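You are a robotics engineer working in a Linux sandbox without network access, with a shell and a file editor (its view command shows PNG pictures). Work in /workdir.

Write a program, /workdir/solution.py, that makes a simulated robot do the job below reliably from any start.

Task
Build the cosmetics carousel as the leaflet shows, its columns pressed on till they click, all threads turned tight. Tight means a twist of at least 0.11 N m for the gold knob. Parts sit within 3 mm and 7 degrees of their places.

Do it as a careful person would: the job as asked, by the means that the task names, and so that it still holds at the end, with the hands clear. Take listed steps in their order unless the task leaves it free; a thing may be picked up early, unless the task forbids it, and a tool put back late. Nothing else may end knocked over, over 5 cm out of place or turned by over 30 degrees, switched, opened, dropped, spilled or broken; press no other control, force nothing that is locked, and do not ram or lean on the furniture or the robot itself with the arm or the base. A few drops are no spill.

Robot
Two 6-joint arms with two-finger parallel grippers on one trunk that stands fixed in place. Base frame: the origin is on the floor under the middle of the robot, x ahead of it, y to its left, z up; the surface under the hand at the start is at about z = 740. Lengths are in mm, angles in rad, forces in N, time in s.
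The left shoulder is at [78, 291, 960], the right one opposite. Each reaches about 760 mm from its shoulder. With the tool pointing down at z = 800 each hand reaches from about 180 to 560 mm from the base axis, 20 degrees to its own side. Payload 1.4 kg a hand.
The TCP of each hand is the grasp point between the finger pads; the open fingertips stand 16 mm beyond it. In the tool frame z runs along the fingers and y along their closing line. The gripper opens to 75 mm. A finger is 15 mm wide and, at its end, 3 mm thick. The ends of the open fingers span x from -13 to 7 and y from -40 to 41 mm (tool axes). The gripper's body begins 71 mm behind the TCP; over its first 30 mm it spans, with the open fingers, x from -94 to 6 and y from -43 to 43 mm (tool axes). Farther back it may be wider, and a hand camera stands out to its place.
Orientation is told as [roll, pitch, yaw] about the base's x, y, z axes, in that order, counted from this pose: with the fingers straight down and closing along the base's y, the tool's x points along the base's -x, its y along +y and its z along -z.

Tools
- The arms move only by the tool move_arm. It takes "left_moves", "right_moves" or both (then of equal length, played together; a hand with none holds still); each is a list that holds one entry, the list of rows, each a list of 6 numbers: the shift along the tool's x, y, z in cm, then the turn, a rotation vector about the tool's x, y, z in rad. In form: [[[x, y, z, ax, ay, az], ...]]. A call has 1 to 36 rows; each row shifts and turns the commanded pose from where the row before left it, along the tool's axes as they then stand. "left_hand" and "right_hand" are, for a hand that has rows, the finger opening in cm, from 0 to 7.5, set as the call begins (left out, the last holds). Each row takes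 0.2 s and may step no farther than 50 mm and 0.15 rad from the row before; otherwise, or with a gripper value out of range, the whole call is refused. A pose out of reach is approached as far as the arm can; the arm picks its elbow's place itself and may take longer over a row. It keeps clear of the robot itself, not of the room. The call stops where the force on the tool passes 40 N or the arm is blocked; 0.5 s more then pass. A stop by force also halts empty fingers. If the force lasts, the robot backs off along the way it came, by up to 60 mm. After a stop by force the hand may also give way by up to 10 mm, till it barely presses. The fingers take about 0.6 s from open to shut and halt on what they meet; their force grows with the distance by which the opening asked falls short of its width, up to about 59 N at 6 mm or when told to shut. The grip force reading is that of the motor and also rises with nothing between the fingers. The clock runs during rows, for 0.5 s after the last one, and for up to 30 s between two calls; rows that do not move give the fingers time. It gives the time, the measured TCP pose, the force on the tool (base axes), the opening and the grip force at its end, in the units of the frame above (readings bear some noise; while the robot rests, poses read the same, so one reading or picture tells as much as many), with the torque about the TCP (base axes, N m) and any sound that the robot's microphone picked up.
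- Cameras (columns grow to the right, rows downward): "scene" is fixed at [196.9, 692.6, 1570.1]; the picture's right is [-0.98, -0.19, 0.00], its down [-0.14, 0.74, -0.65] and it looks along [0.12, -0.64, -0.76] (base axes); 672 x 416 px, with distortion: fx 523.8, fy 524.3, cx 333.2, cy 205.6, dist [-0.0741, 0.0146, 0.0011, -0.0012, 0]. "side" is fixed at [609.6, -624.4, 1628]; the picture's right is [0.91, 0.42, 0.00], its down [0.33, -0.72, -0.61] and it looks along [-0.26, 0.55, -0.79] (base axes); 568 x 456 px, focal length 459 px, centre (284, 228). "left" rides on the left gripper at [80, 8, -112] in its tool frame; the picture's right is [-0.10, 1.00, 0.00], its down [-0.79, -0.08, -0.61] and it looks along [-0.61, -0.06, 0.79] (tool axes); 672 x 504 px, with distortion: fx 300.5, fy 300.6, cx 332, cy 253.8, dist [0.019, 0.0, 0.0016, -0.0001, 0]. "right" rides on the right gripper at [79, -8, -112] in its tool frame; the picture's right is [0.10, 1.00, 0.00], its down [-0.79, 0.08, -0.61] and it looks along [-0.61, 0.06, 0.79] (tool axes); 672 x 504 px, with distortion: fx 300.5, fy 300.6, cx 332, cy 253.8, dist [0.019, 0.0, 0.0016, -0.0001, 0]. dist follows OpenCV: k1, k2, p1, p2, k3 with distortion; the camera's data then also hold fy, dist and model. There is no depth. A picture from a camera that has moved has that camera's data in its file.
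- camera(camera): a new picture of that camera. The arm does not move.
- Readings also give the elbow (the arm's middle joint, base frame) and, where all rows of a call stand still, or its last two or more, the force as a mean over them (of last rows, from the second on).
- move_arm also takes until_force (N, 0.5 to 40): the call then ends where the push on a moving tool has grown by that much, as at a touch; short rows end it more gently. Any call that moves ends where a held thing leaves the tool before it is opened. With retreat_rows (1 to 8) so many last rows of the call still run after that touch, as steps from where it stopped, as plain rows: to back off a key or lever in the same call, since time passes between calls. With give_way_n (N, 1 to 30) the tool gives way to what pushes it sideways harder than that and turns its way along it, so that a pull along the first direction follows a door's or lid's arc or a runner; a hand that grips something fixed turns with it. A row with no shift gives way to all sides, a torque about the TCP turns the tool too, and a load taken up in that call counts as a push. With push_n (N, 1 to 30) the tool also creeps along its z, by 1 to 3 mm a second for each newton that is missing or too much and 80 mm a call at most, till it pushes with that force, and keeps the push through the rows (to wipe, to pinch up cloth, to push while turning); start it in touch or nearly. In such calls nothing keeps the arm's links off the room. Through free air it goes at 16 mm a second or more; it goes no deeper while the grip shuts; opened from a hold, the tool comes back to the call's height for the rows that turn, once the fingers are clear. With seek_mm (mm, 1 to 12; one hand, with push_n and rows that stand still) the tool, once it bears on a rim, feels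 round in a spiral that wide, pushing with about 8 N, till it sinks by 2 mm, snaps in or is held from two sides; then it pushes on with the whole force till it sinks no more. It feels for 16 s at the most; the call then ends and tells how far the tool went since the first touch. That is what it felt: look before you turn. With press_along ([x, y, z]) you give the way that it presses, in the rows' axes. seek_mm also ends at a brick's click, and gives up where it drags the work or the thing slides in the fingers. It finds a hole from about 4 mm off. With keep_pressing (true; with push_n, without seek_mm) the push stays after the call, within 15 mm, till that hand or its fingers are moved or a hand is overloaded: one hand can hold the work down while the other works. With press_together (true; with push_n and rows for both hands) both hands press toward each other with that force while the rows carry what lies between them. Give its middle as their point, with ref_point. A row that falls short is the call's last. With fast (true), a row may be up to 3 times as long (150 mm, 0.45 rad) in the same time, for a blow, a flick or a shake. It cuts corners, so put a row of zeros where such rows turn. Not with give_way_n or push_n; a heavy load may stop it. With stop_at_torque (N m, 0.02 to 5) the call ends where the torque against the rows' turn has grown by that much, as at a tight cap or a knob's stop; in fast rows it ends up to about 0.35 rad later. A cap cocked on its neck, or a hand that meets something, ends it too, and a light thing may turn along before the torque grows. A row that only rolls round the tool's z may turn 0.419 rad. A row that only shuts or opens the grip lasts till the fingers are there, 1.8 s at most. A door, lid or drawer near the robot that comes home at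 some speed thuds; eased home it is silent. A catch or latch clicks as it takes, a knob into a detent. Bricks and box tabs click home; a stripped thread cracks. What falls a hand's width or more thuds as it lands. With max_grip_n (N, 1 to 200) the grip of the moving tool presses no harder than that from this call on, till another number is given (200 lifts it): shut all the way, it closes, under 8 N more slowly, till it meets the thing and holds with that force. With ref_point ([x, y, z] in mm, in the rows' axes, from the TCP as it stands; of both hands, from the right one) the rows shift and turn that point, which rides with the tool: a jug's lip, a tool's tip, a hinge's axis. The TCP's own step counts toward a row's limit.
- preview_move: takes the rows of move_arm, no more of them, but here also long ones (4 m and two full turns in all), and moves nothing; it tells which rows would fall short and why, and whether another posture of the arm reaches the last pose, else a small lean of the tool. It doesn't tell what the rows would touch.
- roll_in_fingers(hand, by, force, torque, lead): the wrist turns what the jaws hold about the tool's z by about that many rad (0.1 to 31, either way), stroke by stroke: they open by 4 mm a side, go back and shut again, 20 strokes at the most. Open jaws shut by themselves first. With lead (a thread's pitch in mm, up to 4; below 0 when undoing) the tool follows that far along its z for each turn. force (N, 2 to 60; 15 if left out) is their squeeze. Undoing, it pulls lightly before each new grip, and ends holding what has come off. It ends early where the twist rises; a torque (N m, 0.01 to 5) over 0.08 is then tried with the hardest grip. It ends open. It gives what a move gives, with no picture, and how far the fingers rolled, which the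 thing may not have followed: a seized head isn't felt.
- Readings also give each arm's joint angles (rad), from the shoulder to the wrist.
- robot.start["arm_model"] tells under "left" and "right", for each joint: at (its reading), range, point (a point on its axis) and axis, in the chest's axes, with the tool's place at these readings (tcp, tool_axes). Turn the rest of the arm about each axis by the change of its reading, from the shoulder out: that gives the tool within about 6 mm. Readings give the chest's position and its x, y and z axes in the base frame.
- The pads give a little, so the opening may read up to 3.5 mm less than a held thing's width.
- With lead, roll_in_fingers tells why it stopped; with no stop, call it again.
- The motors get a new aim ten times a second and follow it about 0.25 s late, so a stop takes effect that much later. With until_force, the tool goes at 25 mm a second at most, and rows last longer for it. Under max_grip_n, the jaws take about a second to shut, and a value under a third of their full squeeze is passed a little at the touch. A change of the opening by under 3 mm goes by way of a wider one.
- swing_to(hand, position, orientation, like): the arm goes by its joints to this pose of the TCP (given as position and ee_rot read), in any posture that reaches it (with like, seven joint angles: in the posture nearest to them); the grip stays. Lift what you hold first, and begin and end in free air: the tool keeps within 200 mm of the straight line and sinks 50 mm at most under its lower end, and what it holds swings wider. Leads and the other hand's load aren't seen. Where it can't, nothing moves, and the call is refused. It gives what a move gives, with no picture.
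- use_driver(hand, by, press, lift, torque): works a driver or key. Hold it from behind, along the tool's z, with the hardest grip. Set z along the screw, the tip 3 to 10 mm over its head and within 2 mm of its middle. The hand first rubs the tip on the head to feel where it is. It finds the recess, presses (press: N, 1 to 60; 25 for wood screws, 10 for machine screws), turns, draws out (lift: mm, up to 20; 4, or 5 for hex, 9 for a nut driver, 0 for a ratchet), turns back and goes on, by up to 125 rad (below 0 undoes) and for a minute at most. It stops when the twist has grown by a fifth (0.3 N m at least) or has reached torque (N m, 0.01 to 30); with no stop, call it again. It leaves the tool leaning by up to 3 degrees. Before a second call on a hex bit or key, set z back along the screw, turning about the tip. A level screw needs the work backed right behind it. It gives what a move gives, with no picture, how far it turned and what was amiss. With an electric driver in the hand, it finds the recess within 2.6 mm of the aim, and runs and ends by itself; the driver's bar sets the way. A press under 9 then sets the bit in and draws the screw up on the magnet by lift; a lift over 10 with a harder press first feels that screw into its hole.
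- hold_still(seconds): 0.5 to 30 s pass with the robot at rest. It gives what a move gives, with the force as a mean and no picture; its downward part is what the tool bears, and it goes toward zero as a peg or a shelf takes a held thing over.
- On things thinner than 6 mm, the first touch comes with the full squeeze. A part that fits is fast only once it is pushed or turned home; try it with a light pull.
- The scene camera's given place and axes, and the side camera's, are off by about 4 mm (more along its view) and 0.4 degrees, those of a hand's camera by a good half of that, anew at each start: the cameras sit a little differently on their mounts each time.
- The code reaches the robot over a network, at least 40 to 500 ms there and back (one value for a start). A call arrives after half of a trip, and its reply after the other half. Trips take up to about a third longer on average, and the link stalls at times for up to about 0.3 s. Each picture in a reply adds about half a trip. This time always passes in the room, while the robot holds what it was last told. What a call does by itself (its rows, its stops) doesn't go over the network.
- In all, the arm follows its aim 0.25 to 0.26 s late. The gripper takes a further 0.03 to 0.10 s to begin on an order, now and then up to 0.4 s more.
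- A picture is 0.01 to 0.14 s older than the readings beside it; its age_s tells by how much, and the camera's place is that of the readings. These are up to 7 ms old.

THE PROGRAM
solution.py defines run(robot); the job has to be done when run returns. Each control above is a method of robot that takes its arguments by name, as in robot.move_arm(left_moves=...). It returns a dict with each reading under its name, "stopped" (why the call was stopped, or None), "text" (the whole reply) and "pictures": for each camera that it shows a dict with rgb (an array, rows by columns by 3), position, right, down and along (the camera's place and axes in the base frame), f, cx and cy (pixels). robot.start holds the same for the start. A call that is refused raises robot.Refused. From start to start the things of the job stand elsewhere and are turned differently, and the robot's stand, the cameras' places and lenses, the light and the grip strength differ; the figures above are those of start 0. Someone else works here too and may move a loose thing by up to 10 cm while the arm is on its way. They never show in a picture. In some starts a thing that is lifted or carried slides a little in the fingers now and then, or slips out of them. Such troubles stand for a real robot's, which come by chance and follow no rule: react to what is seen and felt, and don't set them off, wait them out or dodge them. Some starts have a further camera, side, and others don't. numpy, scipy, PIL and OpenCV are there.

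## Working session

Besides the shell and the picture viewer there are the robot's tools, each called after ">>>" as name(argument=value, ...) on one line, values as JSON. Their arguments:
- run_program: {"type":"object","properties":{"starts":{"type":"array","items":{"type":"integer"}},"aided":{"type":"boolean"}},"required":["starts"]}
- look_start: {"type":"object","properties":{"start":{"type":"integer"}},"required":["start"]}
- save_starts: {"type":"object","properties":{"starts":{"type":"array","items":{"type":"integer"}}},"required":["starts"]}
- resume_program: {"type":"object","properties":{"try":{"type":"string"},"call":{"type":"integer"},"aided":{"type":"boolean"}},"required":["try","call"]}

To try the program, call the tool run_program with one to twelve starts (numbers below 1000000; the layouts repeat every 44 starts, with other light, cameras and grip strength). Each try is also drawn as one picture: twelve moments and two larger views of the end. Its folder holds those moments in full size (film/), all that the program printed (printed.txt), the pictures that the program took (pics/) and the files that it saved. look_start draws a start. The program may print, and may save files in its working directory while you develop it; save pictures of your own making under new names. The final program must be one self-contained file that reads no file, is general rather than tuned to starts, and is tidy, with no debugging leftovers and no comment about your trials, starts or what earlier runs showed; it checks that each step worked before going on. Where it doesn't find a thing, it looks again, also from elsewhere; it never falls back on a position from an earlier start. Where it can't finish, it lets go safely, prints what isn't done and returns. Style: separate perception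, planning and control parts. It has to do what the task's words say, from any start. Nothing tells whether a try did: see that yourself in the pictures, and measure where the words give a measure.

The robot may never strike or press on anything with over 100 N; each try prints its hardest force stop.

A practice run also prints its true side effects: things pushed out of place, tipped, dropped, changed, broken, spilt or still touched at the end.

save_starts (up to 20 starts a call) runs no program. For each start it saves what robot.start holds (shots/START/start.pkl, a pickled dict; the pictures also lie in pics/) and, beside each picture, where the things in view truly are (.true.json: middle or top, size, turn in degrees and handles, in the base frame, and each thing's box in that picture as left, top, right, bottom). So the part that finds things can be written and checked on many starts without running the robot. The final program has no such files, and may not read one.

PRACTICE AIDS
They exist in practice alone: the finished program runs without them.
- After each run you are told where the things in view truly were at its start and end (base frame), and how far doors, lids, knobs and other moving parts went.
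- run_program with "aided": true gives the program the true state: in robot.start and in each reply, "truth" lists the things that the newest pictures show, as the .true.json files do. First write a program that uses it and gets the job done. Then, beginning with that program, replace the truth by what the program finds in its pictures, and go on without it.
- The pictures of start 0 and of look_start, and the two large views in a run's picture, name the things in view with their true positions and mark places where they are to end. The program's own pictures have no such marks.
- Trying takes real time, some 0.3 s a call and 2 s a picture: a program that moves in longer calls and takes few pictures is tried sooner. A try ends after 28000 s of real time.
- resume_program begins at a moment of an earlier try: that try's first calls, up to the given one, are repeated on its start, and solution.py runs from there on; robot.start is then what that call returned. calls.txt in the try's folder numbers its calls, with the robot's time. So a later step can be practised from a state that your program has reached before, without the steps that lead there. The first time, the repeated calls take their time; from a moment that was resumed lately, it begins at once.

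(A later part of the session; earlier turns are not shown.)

```bash
cd /workdir; cat dev/src/c_parts.py
```

```text
# ======================================================================================
# The parts' model
# ======================================================================================

TABLE_TOP = 740.0
MAT_TOP = TABLE_TOP + 8


class Shape:
    """A rigid body as samples of its edges, for seeing it, and as solids, for keeping clear of it.

    An edge sample holds its point, its direction, the normals of the two faces that meet there,
    its weight, and whether the first face is always the brighter side.
    """

    def __init__(self, colour=None):
        self.colour = colour
        self.edges = np.zeros((0, 14))
        self.boxes, self.tubes = [], []

    def line(self, start, end, face, other_face, count, weight=1.0, bright=False, copies=1):
        """Adds a straight edge, and copies of it spread evenly round the z axis."""
        start, end = np.array(start, float), np.array(end, float)
        points = start + np.outer((np.arange(count) + 1) / (count + 1), end - start)
        vectors = unit(np.array([end - start, face, other_face], float))
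        for pose in turn(Z, np.arange(copies) * 2 * np.pi / copies):
            rest = np.r_[placed(pose, vectors).ravel(), weight / count, bright]
            self.edges = np.r_[self.edges, np.c_[placed(pose, points), np.tile(rest, (count, 1))]]
        return self

    def turned(self, profile, sides, weight=1.0, bright=False):
        """Adds the edges of a square or round body. Its profile of (radius, height) points runs
        with the material on the left."""
        points = np.insert(np.array(profile, float), 1, 0, axis=1)
        faces = unit(np.cross([0, 1, 0], np.diff(points, axis=0)))
        to_corner = np.outer(points[:, 0] * np.tan(np.pi / sides), [0, 1, 0])
        count, share = (5, 1.0) if sides == 4 else (1, 6 / sides)
        for i in range(1, len(faces)):
            if np.cross(faces[i], faces[i - 1])[1] > 0:
                upper, lower = sorted(faces[i - 1:i + 1], key=lambda face: -face[2])
                self.line(points[i] - to_corner[i], points[i] + to_corner[i], upper, lower, count,
                          weight * share * (1 if upper[2] > 0.1 else 0.5),
                          bright and upper[2] > 0.9, sides)
        corners = points + to_corner
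        for i, face in enumerate(faces):
            height = points[i + 1, 2] - points[i, 2]
            if height > 7:
                beside = placed(turn(Z, 2 * np.pi / sides), [face])[0]
                self.line(corners[i], corners[i + 1], face, beside, int(2 + height / 7),
                          weight * min(1.5, height / 20), copies=sides)
        return self

    def box(self, half_x, half_y, low, high, at=(0, 0)):
        self.boxes.append(np.array([[*at, (low + high) / 2], [half_x, half_y, (high - low) / 2]]))
        return self

    def tube(self, inner, outer, low, high):
        self.tubes.append((inner, outer, low, high))
        return self

    def join(self, other, pose):
        """Adds another shape that stands square to this one; if it is round, on the same axis."""
        vectors = other.edges[:, 3:12].reshape(-1, 3) @ pose[:3, :3].T
        edges = np.c_[placed(pose, other.edges[:, :3]), vectors.reshape(-1, 9), other.edges[:, 12:]]
        self.edges = np.r_[self.edges, edges]
        self.boxes += [np.array([placed(pose, [centre])[0], np.abs(pose[:3, :3]) @ half])
                       for centre, half in other.boxes]
        self.tubes += [(inner, outer, low + pose[2, 3], high + pose[2, 3])
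                       for inner, outer, low, high in other.tubes]
        return self

    def hulls(self, inset=0.0):
        """The corner points of each solid."""
        signs = np.transpose(grid([-1, 1], [-1, 1], [-1, 1]))
        hulls = [centre + signs * np.maximum(half - inset, 0) for centre, half in self.boxes]
        for _, outer, low, high in self.tubes:
            angle, z = grid(np.arange(12) * np.pi / 6, [low + inset, high - inset])
            hulls.append(np.c_[(outer - inset) * np.cos(angle), (outer - inset) * np.sin(angle), z])
        return hulls

    def done(self):
        self.corners = np.vstack(self.hulls())
        self.centre = (self.corners.min(axis=0) + self.corners.max(axis=0)) / 2
        self.size = norm(self.corners - self.centre).max()
        self.inside = np.vstack([hull.mean(axis=0) + scale * (hull - hull.mean(axis=0))
                                 for hull in self.hulls(1.5) for scale in (1, 0.6)])
        return self

    def distance(self, points):
        """How far points lie from the body; negative inside it."""
        beyond = [np.abs(points - centre) - half for centre, half in self.boxes]
        radius, z = norm(points[..., :2]), points[..., 2]
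        for inner, outer, low, high in self.tubes:
            beyond.append(np.stack([np.maximum(radius - outer, (inner or -outer) - radius),
                                    np.maximum(z - high, low - z)], axis=-1))
        return np.min([norm(np.maximum(b, 0)) + np.minimum(b.max(axis=-1), 0) for b in beyond], axis=0)

    def hides(self, eye, points, skin=0.4):
        """Which of the points the body hides from the eye."""
        ray = eye - points
        ray[np.abs(ray) < 1e-9] = 1e-9
        hidden = np.zeros(len(points), bool)
        for centre, half in self.boxes:
            a, b = (centre - half + skin - points) / ray, (centre + half - skin - points) / ray
            hidden |= (np.maximum(np.minimum(a, b).max(axis=1), 0)
                       < np.minimum(np.maximum(a, b).min(axis=1), 1))
        nearest = -np.sum(points[:, :2] * ray[:, :2], axis=1) / np.sum(ray[:, :2] ** 2, axis=1)
        for inner, outer, low, high in self.tubes:
            a, b = (low + skin - points[:, 2]) / ray[:, 2], (high - skin - points[:, 2]) / ray[:, 2]
            enter, leave = np.maximum(np.minimum(a, b), 0), np.minimum(np.maximum(a, b), 1)
            first, last, least = (norm(points[:, :2] + t[:, None] * ray[:, :2])
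                                  for t in (enter, leave, np.clip(nearest, enter, leave)))
            hidden |= (enter < leave) & (least < outer - skin) & (np.maximum(first, last) > inner + skin)
        return hidden


def foot_shape():
    shape = Shape("grey").turned([(0, 0), (71.85, 0), (71.85, 10.1), (70.15, 11.8), (0, 11.8)], 64)
    shape.turned([(7.9, 12), (7.9, 34.2), (6.1, 36), (0, 36)], 20, weight=0.5)
    return shape.tube(0, 70.2, 0, 11.8).tube(0, 6.9, 11.8, 35).done()


def ring_shape():
    shape = Shape("black").turned([(9.3, 0), (29, 0), (29, 7.5), (28.5, 8), (9.3, 8)], 48)
    shape.turned([(29, 8), (9.4, 8), (9.4, 0)], 20, weight=0.4)
    return shape.tube(9.8, 28.5, 0, 8).done()


def add_peg(shape, low):
    shape.turned([(7, low), (7, low + 12), (5, low + 14), (0, low + 14)], 4,
                 weight=0.3 if shape.colour == "white" else 0.7)
    return shape.box(6.6, 6.6, low, low + 12.6)


def tray_shape(radius, grooves):
    inner = radius - 2.85
    shape = Shape("white").turned([(radius, 0.7), (radius, 14.9), (inner, 14.9), (inner, 3)], 64, bright=True)
    shape.turned([(0, 0.7), (radius - 0.2, 0.7), (radius - 0.2, 2)], 64, weight=0.4)
    shape.tube(0, radius - 0.2, 0, 3).tube(inner, radius - 0.2, 0, 14.9)
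    shape.turned([(12, 14 if grooves else 3), (12, 18.9), (0, 18.9)], 4, bright=True).box(12, 12, 3, 19)
    if grooves:
        shape.box(inner - 1, 5.4, 3, 14.7).box(5.4, inner - 1, 3, 14.7)
        for side in (1, -1):
            for y, facing, weight in ((5.5 * side, side, 0.7), (2.6 * side, -side, 0.2)):
                shape.line([14, y, 14.7], [radius - 5, y, 14.7], UP, [0, facing, 0], 6, weight,
                           bright=True, copies=4)
    return add_peg(shape, 19).done()


def plate_shape():
    shape = Shape("pink").turned([(52.1, 0.6), (52.1, 4.45), (0, 4.45)], 56).tube(0, 52, 0, 4.4)
    shape.turned([(0, 0.6), (51.9, 0.6), (51.9, 2)], 56, weight=0.5)
    shape.turned([(12, 4.45), (12, 19), (0, 19)], 4, weight=0.5).box(12, 12, 4, 19)
    shape.turned([(2.9, 19), (2.9, 30.3), (2.2, 31), (0, 31)], 16, weight=0.4).tube(0, 2.6, 19, 30.6)
    hole = Shape().turned([(9, 4.45), (7.7, 4.45), (7.7, 0)], 10, weight=0.3)
    for pose in turn(Z, (np.arange(8) + 0.5) * np.pi / 4):
        shape.join(hole, pose @ shift([36, 0, 0]))
    return shape.done()


def column_shape(height):
    shape = Shape("bamboo").turned([(0, 0), (10.9, 0), (10.9, height), (0, height)], 4)
    shape.turned([(7.5, 5), (7.5, 0), (10.9, 0)], 4, weight=0.6)
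    return add_peg(shape.box(11, 11, 0, height), height).done()


def knob_shape():
    head = [(10.3 + 3.1 * np.cos(a), 14.4 + 3.7 * np.sin(a)) for a in np.linspace(-QUARTER, 0, 4)]
    head += [(10.3 + 3.1 * np.cos(a), 22.8 + 2.1 * np.sin(a)) for a in np.linspace(0, QUARTER, 4)]
    shape = Shape("gold").turned([(7.5, 10.7), *head, (0, 24.9)], 40)
    shape.turned([(3.5, 5), (3.5, 0), (7.5, 0), (7.5, 10.7)], 24, weight=0.8)
    return shape.tube(0, 7.5, 0, 10.7).tube(0, 12.2, 12.2, 24).done()


def divider_shape(half_length, height):
    flat, side_height = half_length - 10, height - 10
    shape = Shape("pink").box(half_length, 2, 0, height - 7).box(half_length - 7, 2, side_height, height)
    shape.line([-flat, 2, height], [flat, 2, height], UP, [0, 1, 0], 8, 1.5, copies=2)
    shape.line([-half_length, 2, 0], [half_length, 2, 0], -UP, [0, 1, 0], 8, copies=2)
    shape.line([half_length, -2, 0], [half_length, 2, 0], -UP, [1, 0, 0], 2, 0.7, copies=2)
    for y in (2, -2):
        shape.line([half_length, y, 0], [half_length, y, side_height], [1, 0, 0], [0, y, 0], 6, copies=2)
        for pose in shift([flat, y, side_height]) @ turn(Y, [0.3, 0.8, 1.3]):
            shape.line(*placed(pose, [[-1, 0, 10], [1, 0, 10]]), pose[:3, 2], [0, y, 0], 1, 0.2, copies=2)
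    return shape.done()


def rack_shape(half_width):
    shape = Shape("pink bamboo").box(half_width, 68, 0, 14.2)
    for z, face, weight in ((14.2, UP, 1.5), (0, -UP, 0.5)):
        shape.line([half_width, -68, z], [half_width, 68, z], face, [1, 0, 0], 12, weight, copies=2)
        shape.line([-half_width, 68, z], [half_width, 68, z], face, [0, 1, 0], 8, weight, copies=2)
    return shape.done()


def fingers_shape(gap):
    """The outline of the two fingers as the hand's camera sees it, in the tool's axes."""
    shape = Shape("black").box(0.1, 0.1, 0, 0.1)
    ends = np.array([[(6.21, 1.77, 9.97), (6.26, 5.79, -12.94)], [(6.49, 7.15, -17.93), (6.59, 21.94, -53.6)],
                     [(5.62, 0.5, 12.14), (5.62, 1.5, 12.14)], [(-9.05, -0.98, 8.66), (-44.8, 0.81, -33.8)],
                     [(0.93, -0.84, 12.3), (-7.03, -0.72, 11.71)]]) + [0, gap / 2, 0]
    for side in (1, -1):
        lower, upper, tip, back, sole = ends * [1, side, 1]
        shape.line(*lower, [1, 0, 0], [0, side, 0.6], 10, 2).line(*upper, [1, 0, 0], [0, side, 0.6], 12, 2)
        shape.line(*tip, [1, 0, 0], UP, 1)
        if gap > 30:
            shape.line(*back, [0, -side, 0], [-0.8, 0, 0.6], 12, 2).line(*sole, [0, -side, 0], UP, 3)
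    return shape.done()


def resting(yaws, tips=(0,), rolls=(0,)):
    """Turns in which a part may be found."""
    yaw, tip, roll = grid(np.radians(yaws), np.radians(tips), np.radians(rolls))
    return turn(Z, yaw) @ turn(Y, tip) @ turn(Z, roll)


def grounded(shape, turns):
    """Poses with these turns in which the shape's middle is over the origin and its lowest point at z = 0."""
    poses = turns @ shift(-shape.centre)
    return rise(-placed(poses, shape.corners)[..., 2].min(axis=1)) @ poses


@dataclass(eq=False)
class Kind:
    """What is known of a kind of part beforehand."""
    name: str
    shape: Shape
    rests: np.ndarray  # turns in which it may be found
    blob: tuple  # from above: a height at which it fills a disc, that disc's radius, a radius beyond it
    hold: tuple  # at what height the fingers take it, how wide it is there, and its weight
    period: float = QUARTER  # the turn about its z that leaves it the same; 0 if it is round


AROUND = range(0, 360, 15)
COLUMN_RESTS = np.r_[resting(range(0, 90, 22), (0, 180)), resting(AROUND, (60, 80, 90, 100, 120))]
DIVIDER_RESTS = np.r_[resting(range(0, 180, 15)), resting(AROUND, (45, 70, 90), (90,))]
TRAY_RESTS = resting(range(0, 90, 18))

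KNOB_RESTS = np.r_[resting([0], (0, 180)), resting(AROUND[::2], (65, 90, 150))]
RACK_RESTS = resting(range(0, 180, 10))

FOOT = Kind("foot", foot_shape(), resting([0]), (12, 66, 80), (28, 16, 2), 0)
RING = Kind("glide ring", ring_shape(), resting([0]), (6, 26, 36), (10.5, 58, 0.2), 0)
LARGE_TRAY = Kind("large tray", tray_shape(90, True), TRAY_RESTS, (10, 85, 98), (31, 14, 1.1))
MEDIUM_TRAY = Kind("medium tray", tray_shape(70, True), TRAY_RESTS, (10, 65, 78), (31, 14, 0.7))
SMALL_TRAY = Kind("small tray", tray_shape(52, False), TRAY_RESTS, (10, 48, 60), (31, 14, 0.4))
PLATE = Kind("brush plate", plate_shape(), resting(range(0, 90, 15)), (4, 49, 58), (16.5, 24, 0.4))
LONG_COLUMN = Kind("long column", column_shape(65), COLUMN_RESTS, (9, 9, 45), (55, 22, 0.2))
SHORT_COLUMN = Kind("short column", column_shape(35), COLUMN_RESTS, (9, 9, 35), (30, 22, 0.1))
KNOB = Kind("gold knob", knob_shape(), KNOB_RESTS, (12, 8, 28), (19, 27, 0.2), 0)
TALL_DIVIDER = Kind("tall divider", divider_shape(36.5, 57.7), DIVIDER_RESTS, (4, 24, 55), (45, 4, 0.2), np.pi)
LOW_DIVIDER = Kind("low divider", divider_shape(26.5, 33.7), DIVIDER_RESTS, (4, 14, 40), (25, 4, 0.1), np.pi)
TALL_RACK = Kind("rack of the tall dividers", rack_shape(42.6), RACK_RESTS, (20, 50, 95), (), np.pi)
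LOW_RACK = Kind("rack of the low dividers", rack_shape(32.6), RACK_RESTS, (16, 45, 85), (), np.pi)
DIVIDERS = (TALL_DIVIDER, LOW_DIVIDER)

PLATFORM = Shape().box(165, 435, 775, 860, at=(-2, 0)).done()
for mount_y in (300, -300):
    PLATFORM.box(48, 48, 860, 1000, at=(60, mount_y))
```

```bash
cd /workdir; sed -n 1,330p dev/src/d_perception.py
```

```text
# ======================================================================================
# Perception
# ======================================================================================

# Colours as log(red / green) and log(blue / green) with their spreads, and the range of the
# brightness as a log ratio to the mat's.
COLOURS = {
    "green": (-0.19, -0.12, 0.08, 0.07, -1.5, 1.0),
    "pink": (0.44, 0.02, 0.2, 0.12, -1.2, 2.0),
    "bamboo": (0.2, -0.45, 0.14, 0.19, -1.0, 2.0),
    "gold": (0.14, -0.72, 0.22, 0.36, -1.5, 2.5),
    "white": (0.03, -0.065, 0.08, 0.05, 0.15, 2.5),
    "grey": (-0.01, 0.005, 0.07, 0.06, -0.35, 0.4),
    "black": (-0.01, -0.02, 0.08, 0.07, -3.0, -0.1),
}
WARM = ("pink", "bamboo", "pink bamboo", "gold")
FINGER_HULLS = (
    [(6, -1, 12.5), (6, 2, 11), (-7, -1, 12), (-7, 2, 11), (6.4, -1, -16), (6.4, 6.5, -16), (-30, 0, -16)],
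    [(6.4, -1, -16), (6.4, 6.5, -16), (-30, 0, -16), (6.6, 22, -54), (7, 0, -66), (7, 24, -66), (-70, 0, -66)])
HAND_ROW = 362  # the gripper's body fills the hand camera's picture from this row down
CELL = 3.0
FLOOR = np.stack(np.meshgrid(np.arange(120, 840, CELL), np.arange(-690, 570, CELL), 0.0, indexing="ij"), -1)[:, :, 0]


def camera_pose(picture):
    pose = shift(picture["position"])
    axes = np.transpose([picture["right"], picture["down"], picture["along"]])
    pose[:3, :3] = Rotation.from_matrix(axes).as_matrix()
    return pose


def sample(image, pixels, interpolation=cv2.INTER_LINEAR):
    """The image's values at an array of pixels; zero outside it."""
    flat = pixels.reshape(-1, pixels.shape[-2], 2).astype(np.float32)
    return cv2.remap(image, flat, None, interpolation).reshape(pixels.shape[:-1] + image.shape[2:])


class View:
    """A hand camera's picture, and the posture in which it was taken."""

    def __init__(self, picture, arm, linkage):
        self.side, self.q, self.slack = arm.side, arm.q, arm.slack
        self.focal = np.array([picture["f"], picture.get("fy", picture["f"])])
        self.centre = np.array([picture["cx"], picture["cy"]])
        self.distortion = picture.get("dist", np.zeros(5))
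        self.rgb = cv2.GaussianBlur(picture["rgb"].astype(np.float32), (0, 0), 0.7)
        self.locate(linkage)
        self.open = np.ones(self.rgb.shape[:2], np.float32)
        self.open[HAND_ROW:] = 0
        tool = linkage.tool(self.q, self.slack)
        for side, hull in itertools.product((1, -1), FINGER_HULLS):
            self.cover(self.open, placed(tool, (np.array(hull) + [0, arm.gap / 2, 0]) * [1, side, 1]))
        self.open = cv2.erode(self.open, np.ones((9, 9)), borderValue=0)
        self.likeness = {}
        self.balance_colours()

    def locate(self, linkage):
        self.pose = linkage.camera(self.q, self.slack)
        self.eye = origin(self.pose)

    def balance_colours(self):
        """Takes the grey gripper as the measure of the colour cast, the mat as that of the light."""
        grey = self.rgb[HAND_ROW + 30:HAND_ROW + 110, 230:440].mean(axis=(0, 1))
        red, green, blue = cv2.split(cv2.log(cv2.GaussianBlur(self.rgb, (0, 0), 0.7) * (grey.mean() / grey) + 3))
        self.redness, self.blueness = red - green, blue - green
        self.brightness = (red + green + blue) / 3
        mat = (self.redness < -0.12) & (self.blueness < -0.05)
        self.brightness -= np.median(self.brightness[mat]) if mat.sum() > 2000 else np.log(60)

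    def colour(self, names):
        """How much each pixel looks like any of the named colours, from 0 to 1."""
        if names not in self.likeness:
            misses = [((self.redness - red) / red_spread) ** 2 + ((self.blueness - blue) / blue_spread) ** 2
                      + ((self.brightness - np.clip(self.brightness, dark, light)) / 0.15) ** 2
                      for red, blue, red_spread, blue_spread, dark, light in map(COLOURS.get, names.split())]
            self.likeness = {names: 1 / (1 + (np.min(misses, axis=0) / 1.6) ** 3)}
        return self.likeness[names]

    def project(self, points):
        local = (points - self.eye) @ self.pose[:3, :3]
        depth = np.maximum(local[..., 2], 1.0)
        x, y = np.clip(local[..., 0] / depth, -4, 4), np.clip(local[..., 1] / depth, -4, 4)
        k1, k2, p1, p2 = self.distortion[:4]
        r = x * x + y * y
        swell = 1 + k1 * r + k2 * r * r
        return np.stack([x * swell + 2 * p1 * x * y + p2 * (r + 2 * x * x),
                         y * swell + 2 * p2 * x * y + p1 * (r + 2 * y * y)], axis=-1) * self.focal + self.centre

    def cover(self, mask, points):
        cv2.fillConvexPoly(mask, cv2.convexHull(np.round(self.project(points)).astype(np.int32)), 0)

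    def shows(self, points, bodies):
        """Which points lie in the open part of the picture with none of the bodies before them."""
        shown = sample(self.open, self.project(points)) > 0.99
        middle = points.mean(axis=0)
        ray, spread = self.eye - middle, norm(points - middle).max()
        for shape, pose in bodies:
            away = placed(pose, [shape.centre])[0] - middle
            aside = norm(away - np.clip(away @ ray / (ray @ ray), 0, 1) * ray)
            if shown.any() and aside < shape.size + spread:
                local = placed(inverse(pose), np.r_[[self.eye], points[shown]])
                shown[shown] = ~shape.hides(local[0], local[1:])
        return shown

    def visible_edges(self, shape, pose, bodies):
        """The edge samples that this view shows, and their share of all that face it."""
        edges = shape.edges
        eye = placed(inverse(pose), [self.eye])[0]
        toward = unit(eye - edges[:, :3])
        first, second = np.sum(toward * edges[:, 6:9], axis=1), np.sum(toward * edges[:, 9:12], axis=1)
        crease = (np.minimum(first, second) > 0) & (np.sum(edges[:, 6:9] * edges[:, 9:12], axis=1) < 0.5)
        end_on = np.abs(np.sum(toward * edges[:, 3:6], axis=1)) > 0.97
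        sliver = (np.maximum(first, second) < 0.12) & (np.minimum(first, second) < -0.7)
        edges = edges[((first * second < 0) | crease) & ~end_on & ~sliver]
        edges = edges[~shape.hides(eye, edges[:, :3])]
        shown = edges[self.shows(placed(pose, edges[:, :3]), bodies)] if len(edges) else edges
        return shown, shown[:, 12].sum() / (edges[:, 12].sum() + 1e-9)

    def edge_profiles(self, edges, pose, offsets, colour):
        """How strong an edge the picture shows at each offset across each sample, and by how many
        pixels a twist of the body moves the sample across itself."""
        points, rotation = placed(pose, edges[:, :3]), pose[:3, :3]
        pixels = self.project(points)
        slopes = (self.project(points + 0.01 * np.eye(3)[:, None]) - pixels) / 0.01
        along = unit(np.einsum("ni,inp->np", edges[:, 3:6] @ rotation.T, slopes))
        across = along[:, ::-1] * [1, -1]
        gain = np.einsum("np,inp->ni", across, slopes)
        outward = np.where(np.sum(gain * (edges[:, 9:12] @ rotation.T), axis=1) < 0, -1, 1)[:, None]
        across, gain = across * outward, gain * outward
        stations = np.r_[offsets[0] - 0.5, offsets, offsets[-1] + 0.5]
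        line = pixels[:, None] + stations[:, None] * across[:, None]
        values = sum(sample(self.rgb, line + step * along[:, None], cv2.INTER_CUBIC) for step in (-1, 0, 1))
        values = np.maximum(values / 3, 0)
        red, green, blue = np.moveaxis(values[:, 2:] - values[:, :-2], -1, 0)
        light = (red + green + blue) / 3
        strength = np.sqrt(light ** 2 + 1.5 * (red - green) ** 2 + 0.7 * (blue - green) ** 2)
        strength *= np.where(edges[:, 13:] * light > 0, 0.2, 1)
        strength /= cv2.blur(values.mean(axis=2), (21, 1))[:, 1:-1] + 20
        if colour == "gold":
            yellow = np.log((values[..., 0] + values[..., 1]) / 2 + 12) - np.log(values[..., 2] + 12)
            strength = 0.5 * np.abs(yellow[:, 2:] - yellow[:, :-2]) + 0.1 * strength
        return strength * sample(self.open, line[:, 1:-1]), np.c_[gain, np.cross(points - origin(pose), gain)]


class Fit:
    """Fits a shape's edges to one or more views, from a guess of its pose and that guess's covariance.

    Afterwards, pose is the best pose, support the share of the visible edges that were found there,
    and shown the share of the edges that are visible. The pictures alone say that rows times the
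    twist from the guess equals values, with noise of size one.
    """

    def __init__(self, shape, guess, covariance, views, bodies):
        self.shape, self.guess, self.views, self.bodies = shape, guess, views, bodies
        self.covariance = covariance + np.diag(np.repeat([1e-4, 1e-8], 3))
        self.twist, self.pose, self.support, self.spread = np.zeros(6), guess, 0.0, 0.0
        if self.choose_edges():
            self.search()
            if self.choose_edges():
                for reach in (3.0, 2.0, 1.5):
                    self.refine(reach)

    def choose_edges(self):
        seen = [(view, *view.visible_edges(self.shape, self.pose, self.bodies)) for view in self.views]
        self.seen = [(view, edges) for view, edges, _ in seen if len(edges) >= 10]
        self.shown = max(share for _, _, share in seen)
        self.weights = np.concatenate([edges[:, 12] for _, edges in self.seen] or [[]])
        return bool(self.seen)

    def profiles(self, reach):
        offsets = np.arange(-reach, reach + 0.1, 0.5)
        strengths, gains = zip(*(view.edge_profiles(edges, self.pose, offsets, self.shape.colour)
                                 for view, edges in self.seen))
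        return offsets, np.vstack(strengths), np.vstack(gains)

    def search(self):
        """Tries random twists, ever nearer to the best so far, against blurred edge profiles."""
        root = np.linalg.cholesky(self.covariance)
        spread = self.spread = np.percentile(norm(self.profiles(0.5)[2] @ root), 85)
        if spread < 0.9:
            return
        offsets, strength, gain = self.profiles(min(45, np.ceil(3 * spread + 2)))
        strength = np.tanh(strength / 0.07).astype(np.float32)
        strength[:, [0, -1]] = 0
        random, best, scale = np.random.default_rng(0), np.zeros((1, 6)), 1.1
        while scale * spread > 0.5:
            blurred = cv2.GaussianBlur(strength, (0, 1), max(0.5, 0.5 * scale * spread))
            tries = np.r_[best, best[random.integers(len(best), size=500)] + scale * random.normal(size=(500, 6))]
            columns = np.clip(np.rint(2 * (tries @ (gain @ root).T - offsets[0])), 0, len(offsets) - 1).astype(int)
            score = blurred[np.arange(len(gain)), columns] @ self.weights / self.weights.sum()
            best, scale = tries[np.argsort(0.002 * norm(tries) ** 2 - score)[:12]], 0.6 * scale
        self.twist = root @ best[0]
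        self.pose = twisted(self.guess, self.twist)

    def refine(self, reach):
        """Moves the pose to the edges that lie within reach pixels, giving outliers little say."""
        offsets, strength, gain = self.profiles(reach + 0.5)
        inner = strength[:, 1:-1]
        peaks = inner * (inner >= strength[:, :-2]) * (inner > strength[:, 2:])
        best = np.argmax(peaks * np.exp(-0.85 * (offsets[1:-1] / reach) ** 2), axis=1)
        before, peak, after = (strength[np.arange(len(best)), best + i] for i in range(3))
        found = np.clip((peak - 0.012) / 0.03, 0, 1) * (peaks.max(axis=1) > 0)
        between = np.clip(0.25 * (before - after) / np.minimum(before - 2 * peak + after, -1e-9), -0.5, 0.5)
        target = offsets[best + 1] + between + gain @ self.twist
        noise = np.hypot(0.22, 0.1 * norm(gain[:, :3]))
        prior = np.linalg.inv(self.covariance)
        for _ in range(5):
            miss = target - gain @ self.twist
            say = np.sqrt(self.weights * found / (1 + (3 * miss / reach) ** 2)) / noise
            rows, values = gain * say[:, None], target * say
            self.twist = np.linalg.solve(rows.T @ rows + prior, rows.T @ values)
        basis, self.rows = np.linalg.qr(rows)
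        self.values = basis.T @ values
        self.pose = twisted(self.guess, self.twist)
        self.support = np.average(np.sqrt(found) / (1 + (miss / (2.6 * noise)) ** 4), weights=self.weights)


def colour_share(views, colour, points, masks):
    """How much each point has the colour in the views that show it; 0 if none does."""
    total, count = 0.0, 0.3
    for view, mask in zip(views, masks):
        pixels = view.project(points)
        shown = sample(mask, pixels)
        total, count = total + shown * sample(view.colour(colour), pixels), count + shown
    return total / count


def find_mat(views):
    """The mat as a body, or None."""
    green = colour_share(views, "green", FLOOR + MAT_TOP * UP, [view.open for view in views])
    mask = cv2.morphologyEx((green > 0.45).astype(np.uint8), cv2.MORPH_OPEN, np.ones((4, 4)))
    if mask.sum() < 1000:
        return None
    patches = cv2.connectedComponents(cv2.dilate(mask, np.ones((9, 9))))[1] * mask
    points = FLOOR[patches == np.bincount(patches[patches > 0]).argmax()]
    yaw = wrapped(np.radians(cv2.minAreaRect(points[:, :2].astype(np.float32))[2]), QUARTER)
    points = placed(turn(Z, -yaw), points)
    low, high = points.min(axis=0), points.max(axis=0)
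    return Shape().box(*(high - low)[:2] / 2 + 1, 0, MAT_TOP).done(), turn(Z, yaw) @ shift((low + high) / 2)


def blobs(kind, views, masks, mat):
    """The places on and round the mat that look most like a blob of the kind's size and colour."""
    height, inner, outer = kind.blob
    share = colour_share(views, kind.shape.colour, FLOOR + (MAT_TOP + height) * UP, masks)
    off_mat = mat[0].distance(placed(inverse(mat[1]), FLOOR + TABLE_TOP * UP))
    steps = np.arange(-int(outer / CELL) - 3, int(outer / CELL) + 4) * CELL
    radius = np.hypot(*np.meshgrid(steps, steps))
    disc, ring = radius <= inner, (radius >= outer) & (radius < outer + 3 * CELL)
    score = cv2.filter2D(share, -1, disc / disc.sum() - 0.7 * ring / ring.sum())
    score *= np.interp(off_mat, [10, 60, 150, 200], [1, 0.35, 0.3, 0])
    least = max(0.07, 0.45 * score.max())
    for _ in range(4):
        cell = np.unravel_index(score.argmax(), score.shape)
        if score[cell] < least:
            return
        yield FLOOR[cell]
        score[norm(FLOOR - FLOOR[cell]) < max(25, 0.6 * inner)] = 0


def hub_turned(kind, pose, views, bodies):
    """The pose of a round part, turned so that its square hub lies on the strongest edges."""
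    hub = Shape(kind.shape.colour).join(kind.shape, np.eye(4))
    hub.edges = hub.edges[norm(hub.edges[:, :2]) < 18]

    def strength(turned):
        total, weight = 0.0, 1e-9
        for view in views:
            edges = view.visible_edges(hub, turned, bodies)[0]
            if len(edges):
                profiles = view.edge_profiles(edges, turned, np.array([-0.5, 0, 0.5]), hub.colour)[0]
                total += np.tanh(profiles.max(axis=1) / 0.07) @ edges[:, 12]
                weight += edges[:, 12].sum()
        return total / weight

    return max(pose @ turn(Z, np.radians(np.arange(-45, 45, 45 if kind is PLATE else 3))), key=strength)


def detect(kind, views, bodies, mat):
    """Searches the views for a part of this kind that is none of the known bodies; gives its Fit."""
    shape = kind.shape
    masks = [view.open.copy() for view in views]
    alike = WARM if shape.colour in WARM else (shape.colour,)
    for (view, mask), (other, pose) in itertools.product(zip(views, masks), bodies):
        for hull in other.hulls(-2) if other.colour in alike else ():
            view.cover(mask, placed(pose, hull))
    best, best_score = None, 0.0
    for spot in blobs(kind, views, masks, mat):
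        probe = spot + (MAT_TOP + kind.blob[0]) * UP + kind.blob[1] * turn(Z, np.arange(6))[:, :3, 0]
        showing = [view for view in views if view.shows(probe, bodies).mean() > 0.6]
        showing = sorted(showing, key=lambda view: norm(view.eye - probe[0]))[:5]
        if not showing:
            continue
        shown_masks = [masks[views.index(view)] for view in showing]
        steps = np.linspace(-1, 1, 9) * min(24, 0.6 * shape.size)
        places = spot + np.transpose(grid(steps, steps, [TABLE_TOP, MAT_TOP] if shape.size < 50 else [MAT_TOP]))
        guesses = shift(places) @ grounded(shape, kind.rests)[:, None]
        inside = shape.inside[np.random.default_rng(0).permutation(len(shape.inside))[:40]]
        share = colour_share(showing, shape.colour, placed(guesses, inside), shown_masks).mean(axis=-1)
        share -= 0.0005 * norm(places[:, :2] - spot[:2])
        for rest in np.argsort(-share.max(axis=1))[:8]:
            if share[rest].max() < max(0.25, 0.8 * share.max()):
                break
            guess = guesses[rest, share[rest].argmax()]
            tip = min(0.13, 4.5 / shape.size)
            spread = lever(placed(guess, [shape.centre])[0], origin(guess)) * [4, 4, 4, tip, tip, 0.13]
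            fit = Fit(shape, guess, spread @ spread.T, showing, bodies)
            fit = Fit(shape, fit.pose, spread @ spread.T / 4, showing, bodies)
            points = placed(fit.pose, shape.inside)
            coloured = colour_share(showing, shape.colour, points, shown_masks).mean()
            free = all(other.distance(placed(inverse(pose), points)).min() > -3 for other, pose in bodies)
            score = fit.support + 0.5 * coloured
            fit.coloured = coloured
            if free and fit.support > 0.5 and fit.shown > 0.6 and coloured > 0.3 and score > best_score:
                best, best_score = fit, score
        if best and best.support > 0.65:
            break
    return best


@dataclass(eq=False)
class Thing:
    """A part in the room. Its pose is in the base frame, or in the tool's axes while it is held."""
    kind: Kind
    state: slice  # its place in the scene's covariance
    pose: np.ndarray = None
    holder: str = None
    base: "Thing" = None  # what it sits on
    seat: np.ndarray = None  # where it belongs on that
    seen: bool = False  # whether the newest picture showed it
```

```bash
cd /workdir; sed -n 330,600p dev/src/d_perception.py
```

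```text
    seen: bool = False  # whether the newest picture showed it
    misses: int = 0  # how many pictures in a row should have shown it and did not

    @property
    def shape(self):
        return self.kind.shape

    @property
    def lost(self):
        return self.pose is None or self.misses >= 2


class Belief:
    """The arms' errors and all things' poses, with one Kalman filter over all of it."""

    def __init__(self, arms, pictures):
        self.arms, self.things = arms, []
        self.linkages, self.states, self.postures = {}, {}, {}
        count = len(ERROR_MEAN)
        for i, (side, arm) in enumerate(arms.items()):
            mount = inverse(arm.nominal.tool(arm.q)) @ camera_pose(pictures[side])
            self.linkages[side] = Linkage(side, mount, ERROR_MEAN)
            self.states[side], self.postures[side] = slice(i * count, (i + 1) * count), arm.q
        self.covariance = np.diag(np.tile(ERROR_SPREAD, 2) ** 2)

    def add(self, kind, base=None, seat=None):
        size = len(self.covariance)
        self.covariance = np.pad(self.covariance, (0, 6))
        self.things.append(Thing(kind, slice(size, size + 6), base=base, seat=seat))
        return self.things[-1]

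    def drift(self, side, q):
        """What was learnt of an arm's drift fades as the arm moves to another posture."""
        moved = np.maximum(np.abs(q - self.postures[side]) - 0.001, 0)
        if moved.any():
            keep = np.exp(-moved / 0.15 - norm(moved) / 0.8)
            drift = np.arange(len(self.covariance))[self.states[side]][DRIFT]
            self.covariance[drift] *= keep[:, None]
            self.covariance[:, drift] *= keep
            self.covariance[drift, drift] += (1 - keep ** 2) * ERROR_SPREAD[DRIFT] ** 2
            change = np.zeros(len(ERROR_MEAN))
            change[DRIFT] = (keep - 1) * self.linkages[side].errors[DRIFT]
            self.linkages[side], self.postures[side] = self.linkages[side].corrected(change), q

    def tool(self, side):
        """Where the tool truly is."""
        arm = self.arms[side]
        self.drift(side, arm.q)
        return self.linkages[side].tool(arm.q, arm.slack)

    def pose(self, thing):
        return self.tool(thing.holder) @ thing.pose if thing.holder else thing.pose

    def held(self, side):
        return next((thing for thing in self.things if thing.holder == side), None)

    def stack(self, thing):
        """The thing and all that sits on it."""
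        return [thing] + [upper for rider in self.things if rider.base is thing for upper in self.stack(rider)]

    def bodies(self, but=()):
        known = [thing for thing in self.things if thing.pose is not None and thing not in but]
        return [(thing.shape, self.pose(thing)) for thing in known] + [(PLATFORM, np.eye(4))]

    def put(self, thing, pose, spread):
        """Forgets a thing's past and takes a new pose for it and its stack. That pose is as uncertain
        as spread says, and as the thing that it sits on."""
        thing.pose, thing.misses = pose, 0
        follow = lever(origin(thing.base.pose), origin(pose)) if thing.base else np.zeros((6, 6))
        source = (thing.base or thing).state
        self.covariance[thing.state] = follow @ self.covariance[source]
        self.covariance[:, thing.state] = self.covariance[:, source] @ follow.T
        self.loosen([thing], spread)
        for rider in self.things:
            if rider.base is thing:
                self.put(rider, pose @ rider.seat, [0.6, 0.5, 0.3, 0.03, 0.01, 0.01])

    def loosen(self, things, spread):
        """Allows that the things have moved as one body, by a twist of this spread about the first
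        one's origin, or about the fingertips that hold it."""
        centre = PAD if things[0].holder else origin(things[0].pose)
        motion = np.zeros((len(self.covariance), 6))
        for thing in things:
            motion[thing.state] = lever(centre, origin(thing.pose)) * spread
        self.covariance += motion @ motion.T

    def surprise(self, rows, values):
        return values @ np.linalg.solve(rows @ self.covariance @ rows.T + np.eye(len(rows)), values)

    def learn(self, rows, values):
        """Takes in that rows times the belief's error equals values, with noise of size one."""
        cross = self.covariance @ rows.T
        gain = cross @ np.linalg.inv(rows @ cross + np.eye(len(rows)))
        change = gain @ values
        self.covariance -= gain @ cross.T
        self.covariance = (self.covariance + self.covariance.T) / 2
        for side, state in self.states.items():
            self.linkages[side] = self.linkages[side].corrected(change[state])
        for thing in self.things:
            if thing.pose is not None:
                thing.pose = twisted(thing.pose, change[thing.state])

    def level(self, thing):
        """Takes in that a thing stands flat on the mat or the table, if the pictures agree."""
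        rows = np.zeros((3, len(self.covariance)))
        rows[:, thing.state][:, 2:5] = np.diag([1 / 0.2, 1 / 0.002, 1 / 0.002])
        tip = np.cross(thing.pose[:3, 2], UP)[:2] / 0.002
        options = [np.r_[(top - thing.pose[2, 3]) / 0.2, tip] for top in (MAT_TOP, TABLE_TOP)]
        values = min(options, key=norm) if thing.shape.size < 56 else options[0]
        if lean_of(thing.pose) < 0.2 and self.surprise(rows, values) < 16:
            self.learn(rows, values)

    def slopes(self, side, q, slack):
        """Map the belief's error to the twists of an arm's camera and of its tool."""
        self.drift(side, q)
        linkage = self.linkages[side]
        variants = [linkage] + [linkage.corrected(step) for step in 1e-5 * np.eye(len(ERROR_MEAN))]
        tools = np.array([variant.tool(q, slack) for variant in variants])
        cameras = tools @ twisted(linkage.mount, [variant.errors[MOUNT] for variant in variants])
        slopes = np.zeros((2, 6, len(self.covariance)))
        slopes[:, :, self.states[side]] = [twist_between(p[0], p[1:]).T / 1e-5 for p in (cameras, tools)]
        return slopes


class Scene(Belief):
    """Keeps the belief up to date from the hand cameras' pictures."""

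    def __init__(self, arms, pictures):
        super().__init__(arms, pictures)
        self.mat = self.camera_slopes = None
        self.tool_slopes = {}

    def view(self, side, picture):
        return View(picture, self.arms[side], self.linkages[side])

    def focus(self, view):
        """Prepares to measure in a view."""
        self.camera_slopes, self.tool_slopes[view.side] = self.slopes(view.side, view.q, view.slack)
        for side, arm in self.arms.items():
            if side != view.side and self.held(side):
                self.tool_slopes[side] = self.slopes(side, arm.q, arm.slack)[1]
        view.locate(self.linkages[view.side])

    def apparent(self, view, thing):
        """Maps the belief's error to the twist by which the thing seems off in this view."""
        at = origin(self.pose(thing))
        rows = -lever(view.eye, at) @ self.camera_slopes
        rows[:, thing.state] = np.eye(6)
        if thing.holder:
            tool = self.tool(thing.holder)
            rows += lever(origin(tool), at) @ self.tool_slopes[thing.holder]
            rows[:, thing.state] = axes_of(tool)
        return rows

    def track(self, view, thing, guess=None, tolerance=1):
        """Measures a thing near where it is believed or guessed to be. Gives the Fit, and learns
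        from it if it is good and agrees with the belief."""
        apparent, believed = self.apparent(view, thing), self.pose(thing)
        doubt = np.diag(np.repeat([0.4, 0.004], 3) ** 2)
        if guess is None:
            guess, doubt = believed, doubt + 2 * apparent @ self.covariance @ apparent.T
        fit = Fit(thing.shape, guess, doubt, [view], self.bodies(but=[thing]))
        thing.seen = False
        if fit.support > (0.5 if fit.spread < 5 else 0.62) and fit.shown > (0.2 if fit.spread < 5 else 0.3):
            rows, values = fit.rows @ apparent, fit.values + fit.rows @ twist_between(believed, guess)
            thing.seen = self.surprise(rows / tolerance, values / tolerance) < 30
            if thing.seen:
                self.learn(rows / tolerance, values / tolerance)
                view.locate(self.linkages[view.side])
        return fit

    def observe(self, view):
        """Measures all that a new view shows, allowing more leeway where a thing is not found at once."""
        self.focus(view)
        things = [thing for thing in self.things if thing.pose is not None]
        distance = {thing: norm(origin(self.pose(thing)) - view.eye) for thing in things}
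        things.sort(key=lambda thing: distance[thing] / thing.shape.size)
        for thing in things:
            self.loosen([thing], np.repeat([0.06, 0.06 / thing.shape.size], 3))
        shown = {thing: self.track(view, thing).shown for thing in things}
        for thing in things:
            plain = shown[thing] > (0.2 if thing.holder else 0.5) and distance[thing] < 250 + 3 * thing.shape.size
            for leeway in (1.5, 5):
                if plain and not thing.seen:
                    before = self.covariance.copy()
                    self.loosen(self.stack(thing), leeway * np.array([1, 1, 1, 0.02, 0.03, 0.03]))
                    self.track(view, thing)
                    if not thing.seen:
                        self.covariance = before
            thing.misses = 0 if thing.seen else thing.misses + plain

    def find_fingers(self, side, picture):
        """Learns how the camera sits on the hand from where the picture shows the fingers."""
        view = self.view(side, picture)
        view.open[:HAND_ROW] = 1
        self.focus(view)
        tool = self.tool(side)
        apparent = self.tool_slopes[side] - lever(view.eye, origin(tool)) @ self.camera_slopes
        fit = Fit(fingers_shape(self.arms[side].gap), tool, 2 * apparent @ self.covariance @ apparent.T, [view], [])
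        if fit.support > 0.6 and self.surprise(fit.rows @ apparent, fit.values) < 30:
            self.learn(fit.rows @ apparent, fit.values)

    def calibrate(self, views):
        """Finds the arms' larger errors from the large parts, each found anew in every view. What is
        kept serves only as a starting point: the belief is left as uncertain as before."""
        prior = self.covariance.copy()
        marks = [thing for thing in self.things if thing.kind in (FOOT, LARGE_TRAY, MEDIUM_TRAY, PLATE)]
        sightings = []
        for view in views:
            view.locate(self.linkages[view.side])
            fits = [(thing, detect(thing.kind, [view], self.bodies(), self.mat)) for thing in marks]
            sightings.append([(thing, inverse(view.pose) @ fit.pose) for thing, fit in fits
                              if fit and fit.support > 0.66])
        for tolerance in (8, 2):
            unplaced = list(marks)
            for view, sighted in zip(views, sightings):
                for thing, relative in sighted:
                    self.focus(view)
                    pose = view.pose @ relative
                    if thing in unplaced:
                        unplaced.remove(thing)
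                        flat = shift([*pose[:2, 3], MAT_TOP]) @ turn(Z, yaw_of(pose))
                        self.put(thing, flat, [50, 50, 0.3 * tolerance, 0.01, 0.01, 0.3])
                    period = thing.kind.period / (2 if thing.kind is PLATE else 1)
                    self.track(view, thing, turned_like(pose, thing.pose, period), tolerance)
            self.covariance = prior.copy()
        for thing in marks:
            thing.pose = None

    def search(self, things, views):
        """Looks for things, each with its stack, all over the views, and measures those that it finds."""
        found = []
        for view in views:
            view.locate(self.linkages[view.side])
        for thing in things:
            bodies = self.bodies(but=self.stack(thing) + [other for other in self.things if other.lost])
            fit = detect(replace(thing.kind, shape=self.stack_shape(thing)), views, bodies, self.mat)
            if fit:
                plain_hub = thing.kind in (PLATE, SMALL_TRAY)
                pose = hub_turned(thing.kind, fit.pose, fit.views, bodies) if plain_hub else fit.pose
                self.put(thing, pose, np.repeat([2, min(0.1, 2 / thing.shape.size)], 3))
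                found.append(thing)
        for view in views if found else ():
            self.focus(view)
            for thing in found:
                self.track(view, thing)
        for thing in found:
            self.level(thing)

    def stack_shape(self, thing):
        shape = Shape(thing.shape.colour).join(thing.shape, np.eye(4))
        for rider in self.things:
            if rider.base is thing:
                shape.join(self.stack_shape(rider), rider.seat)
        return shape.done()
```

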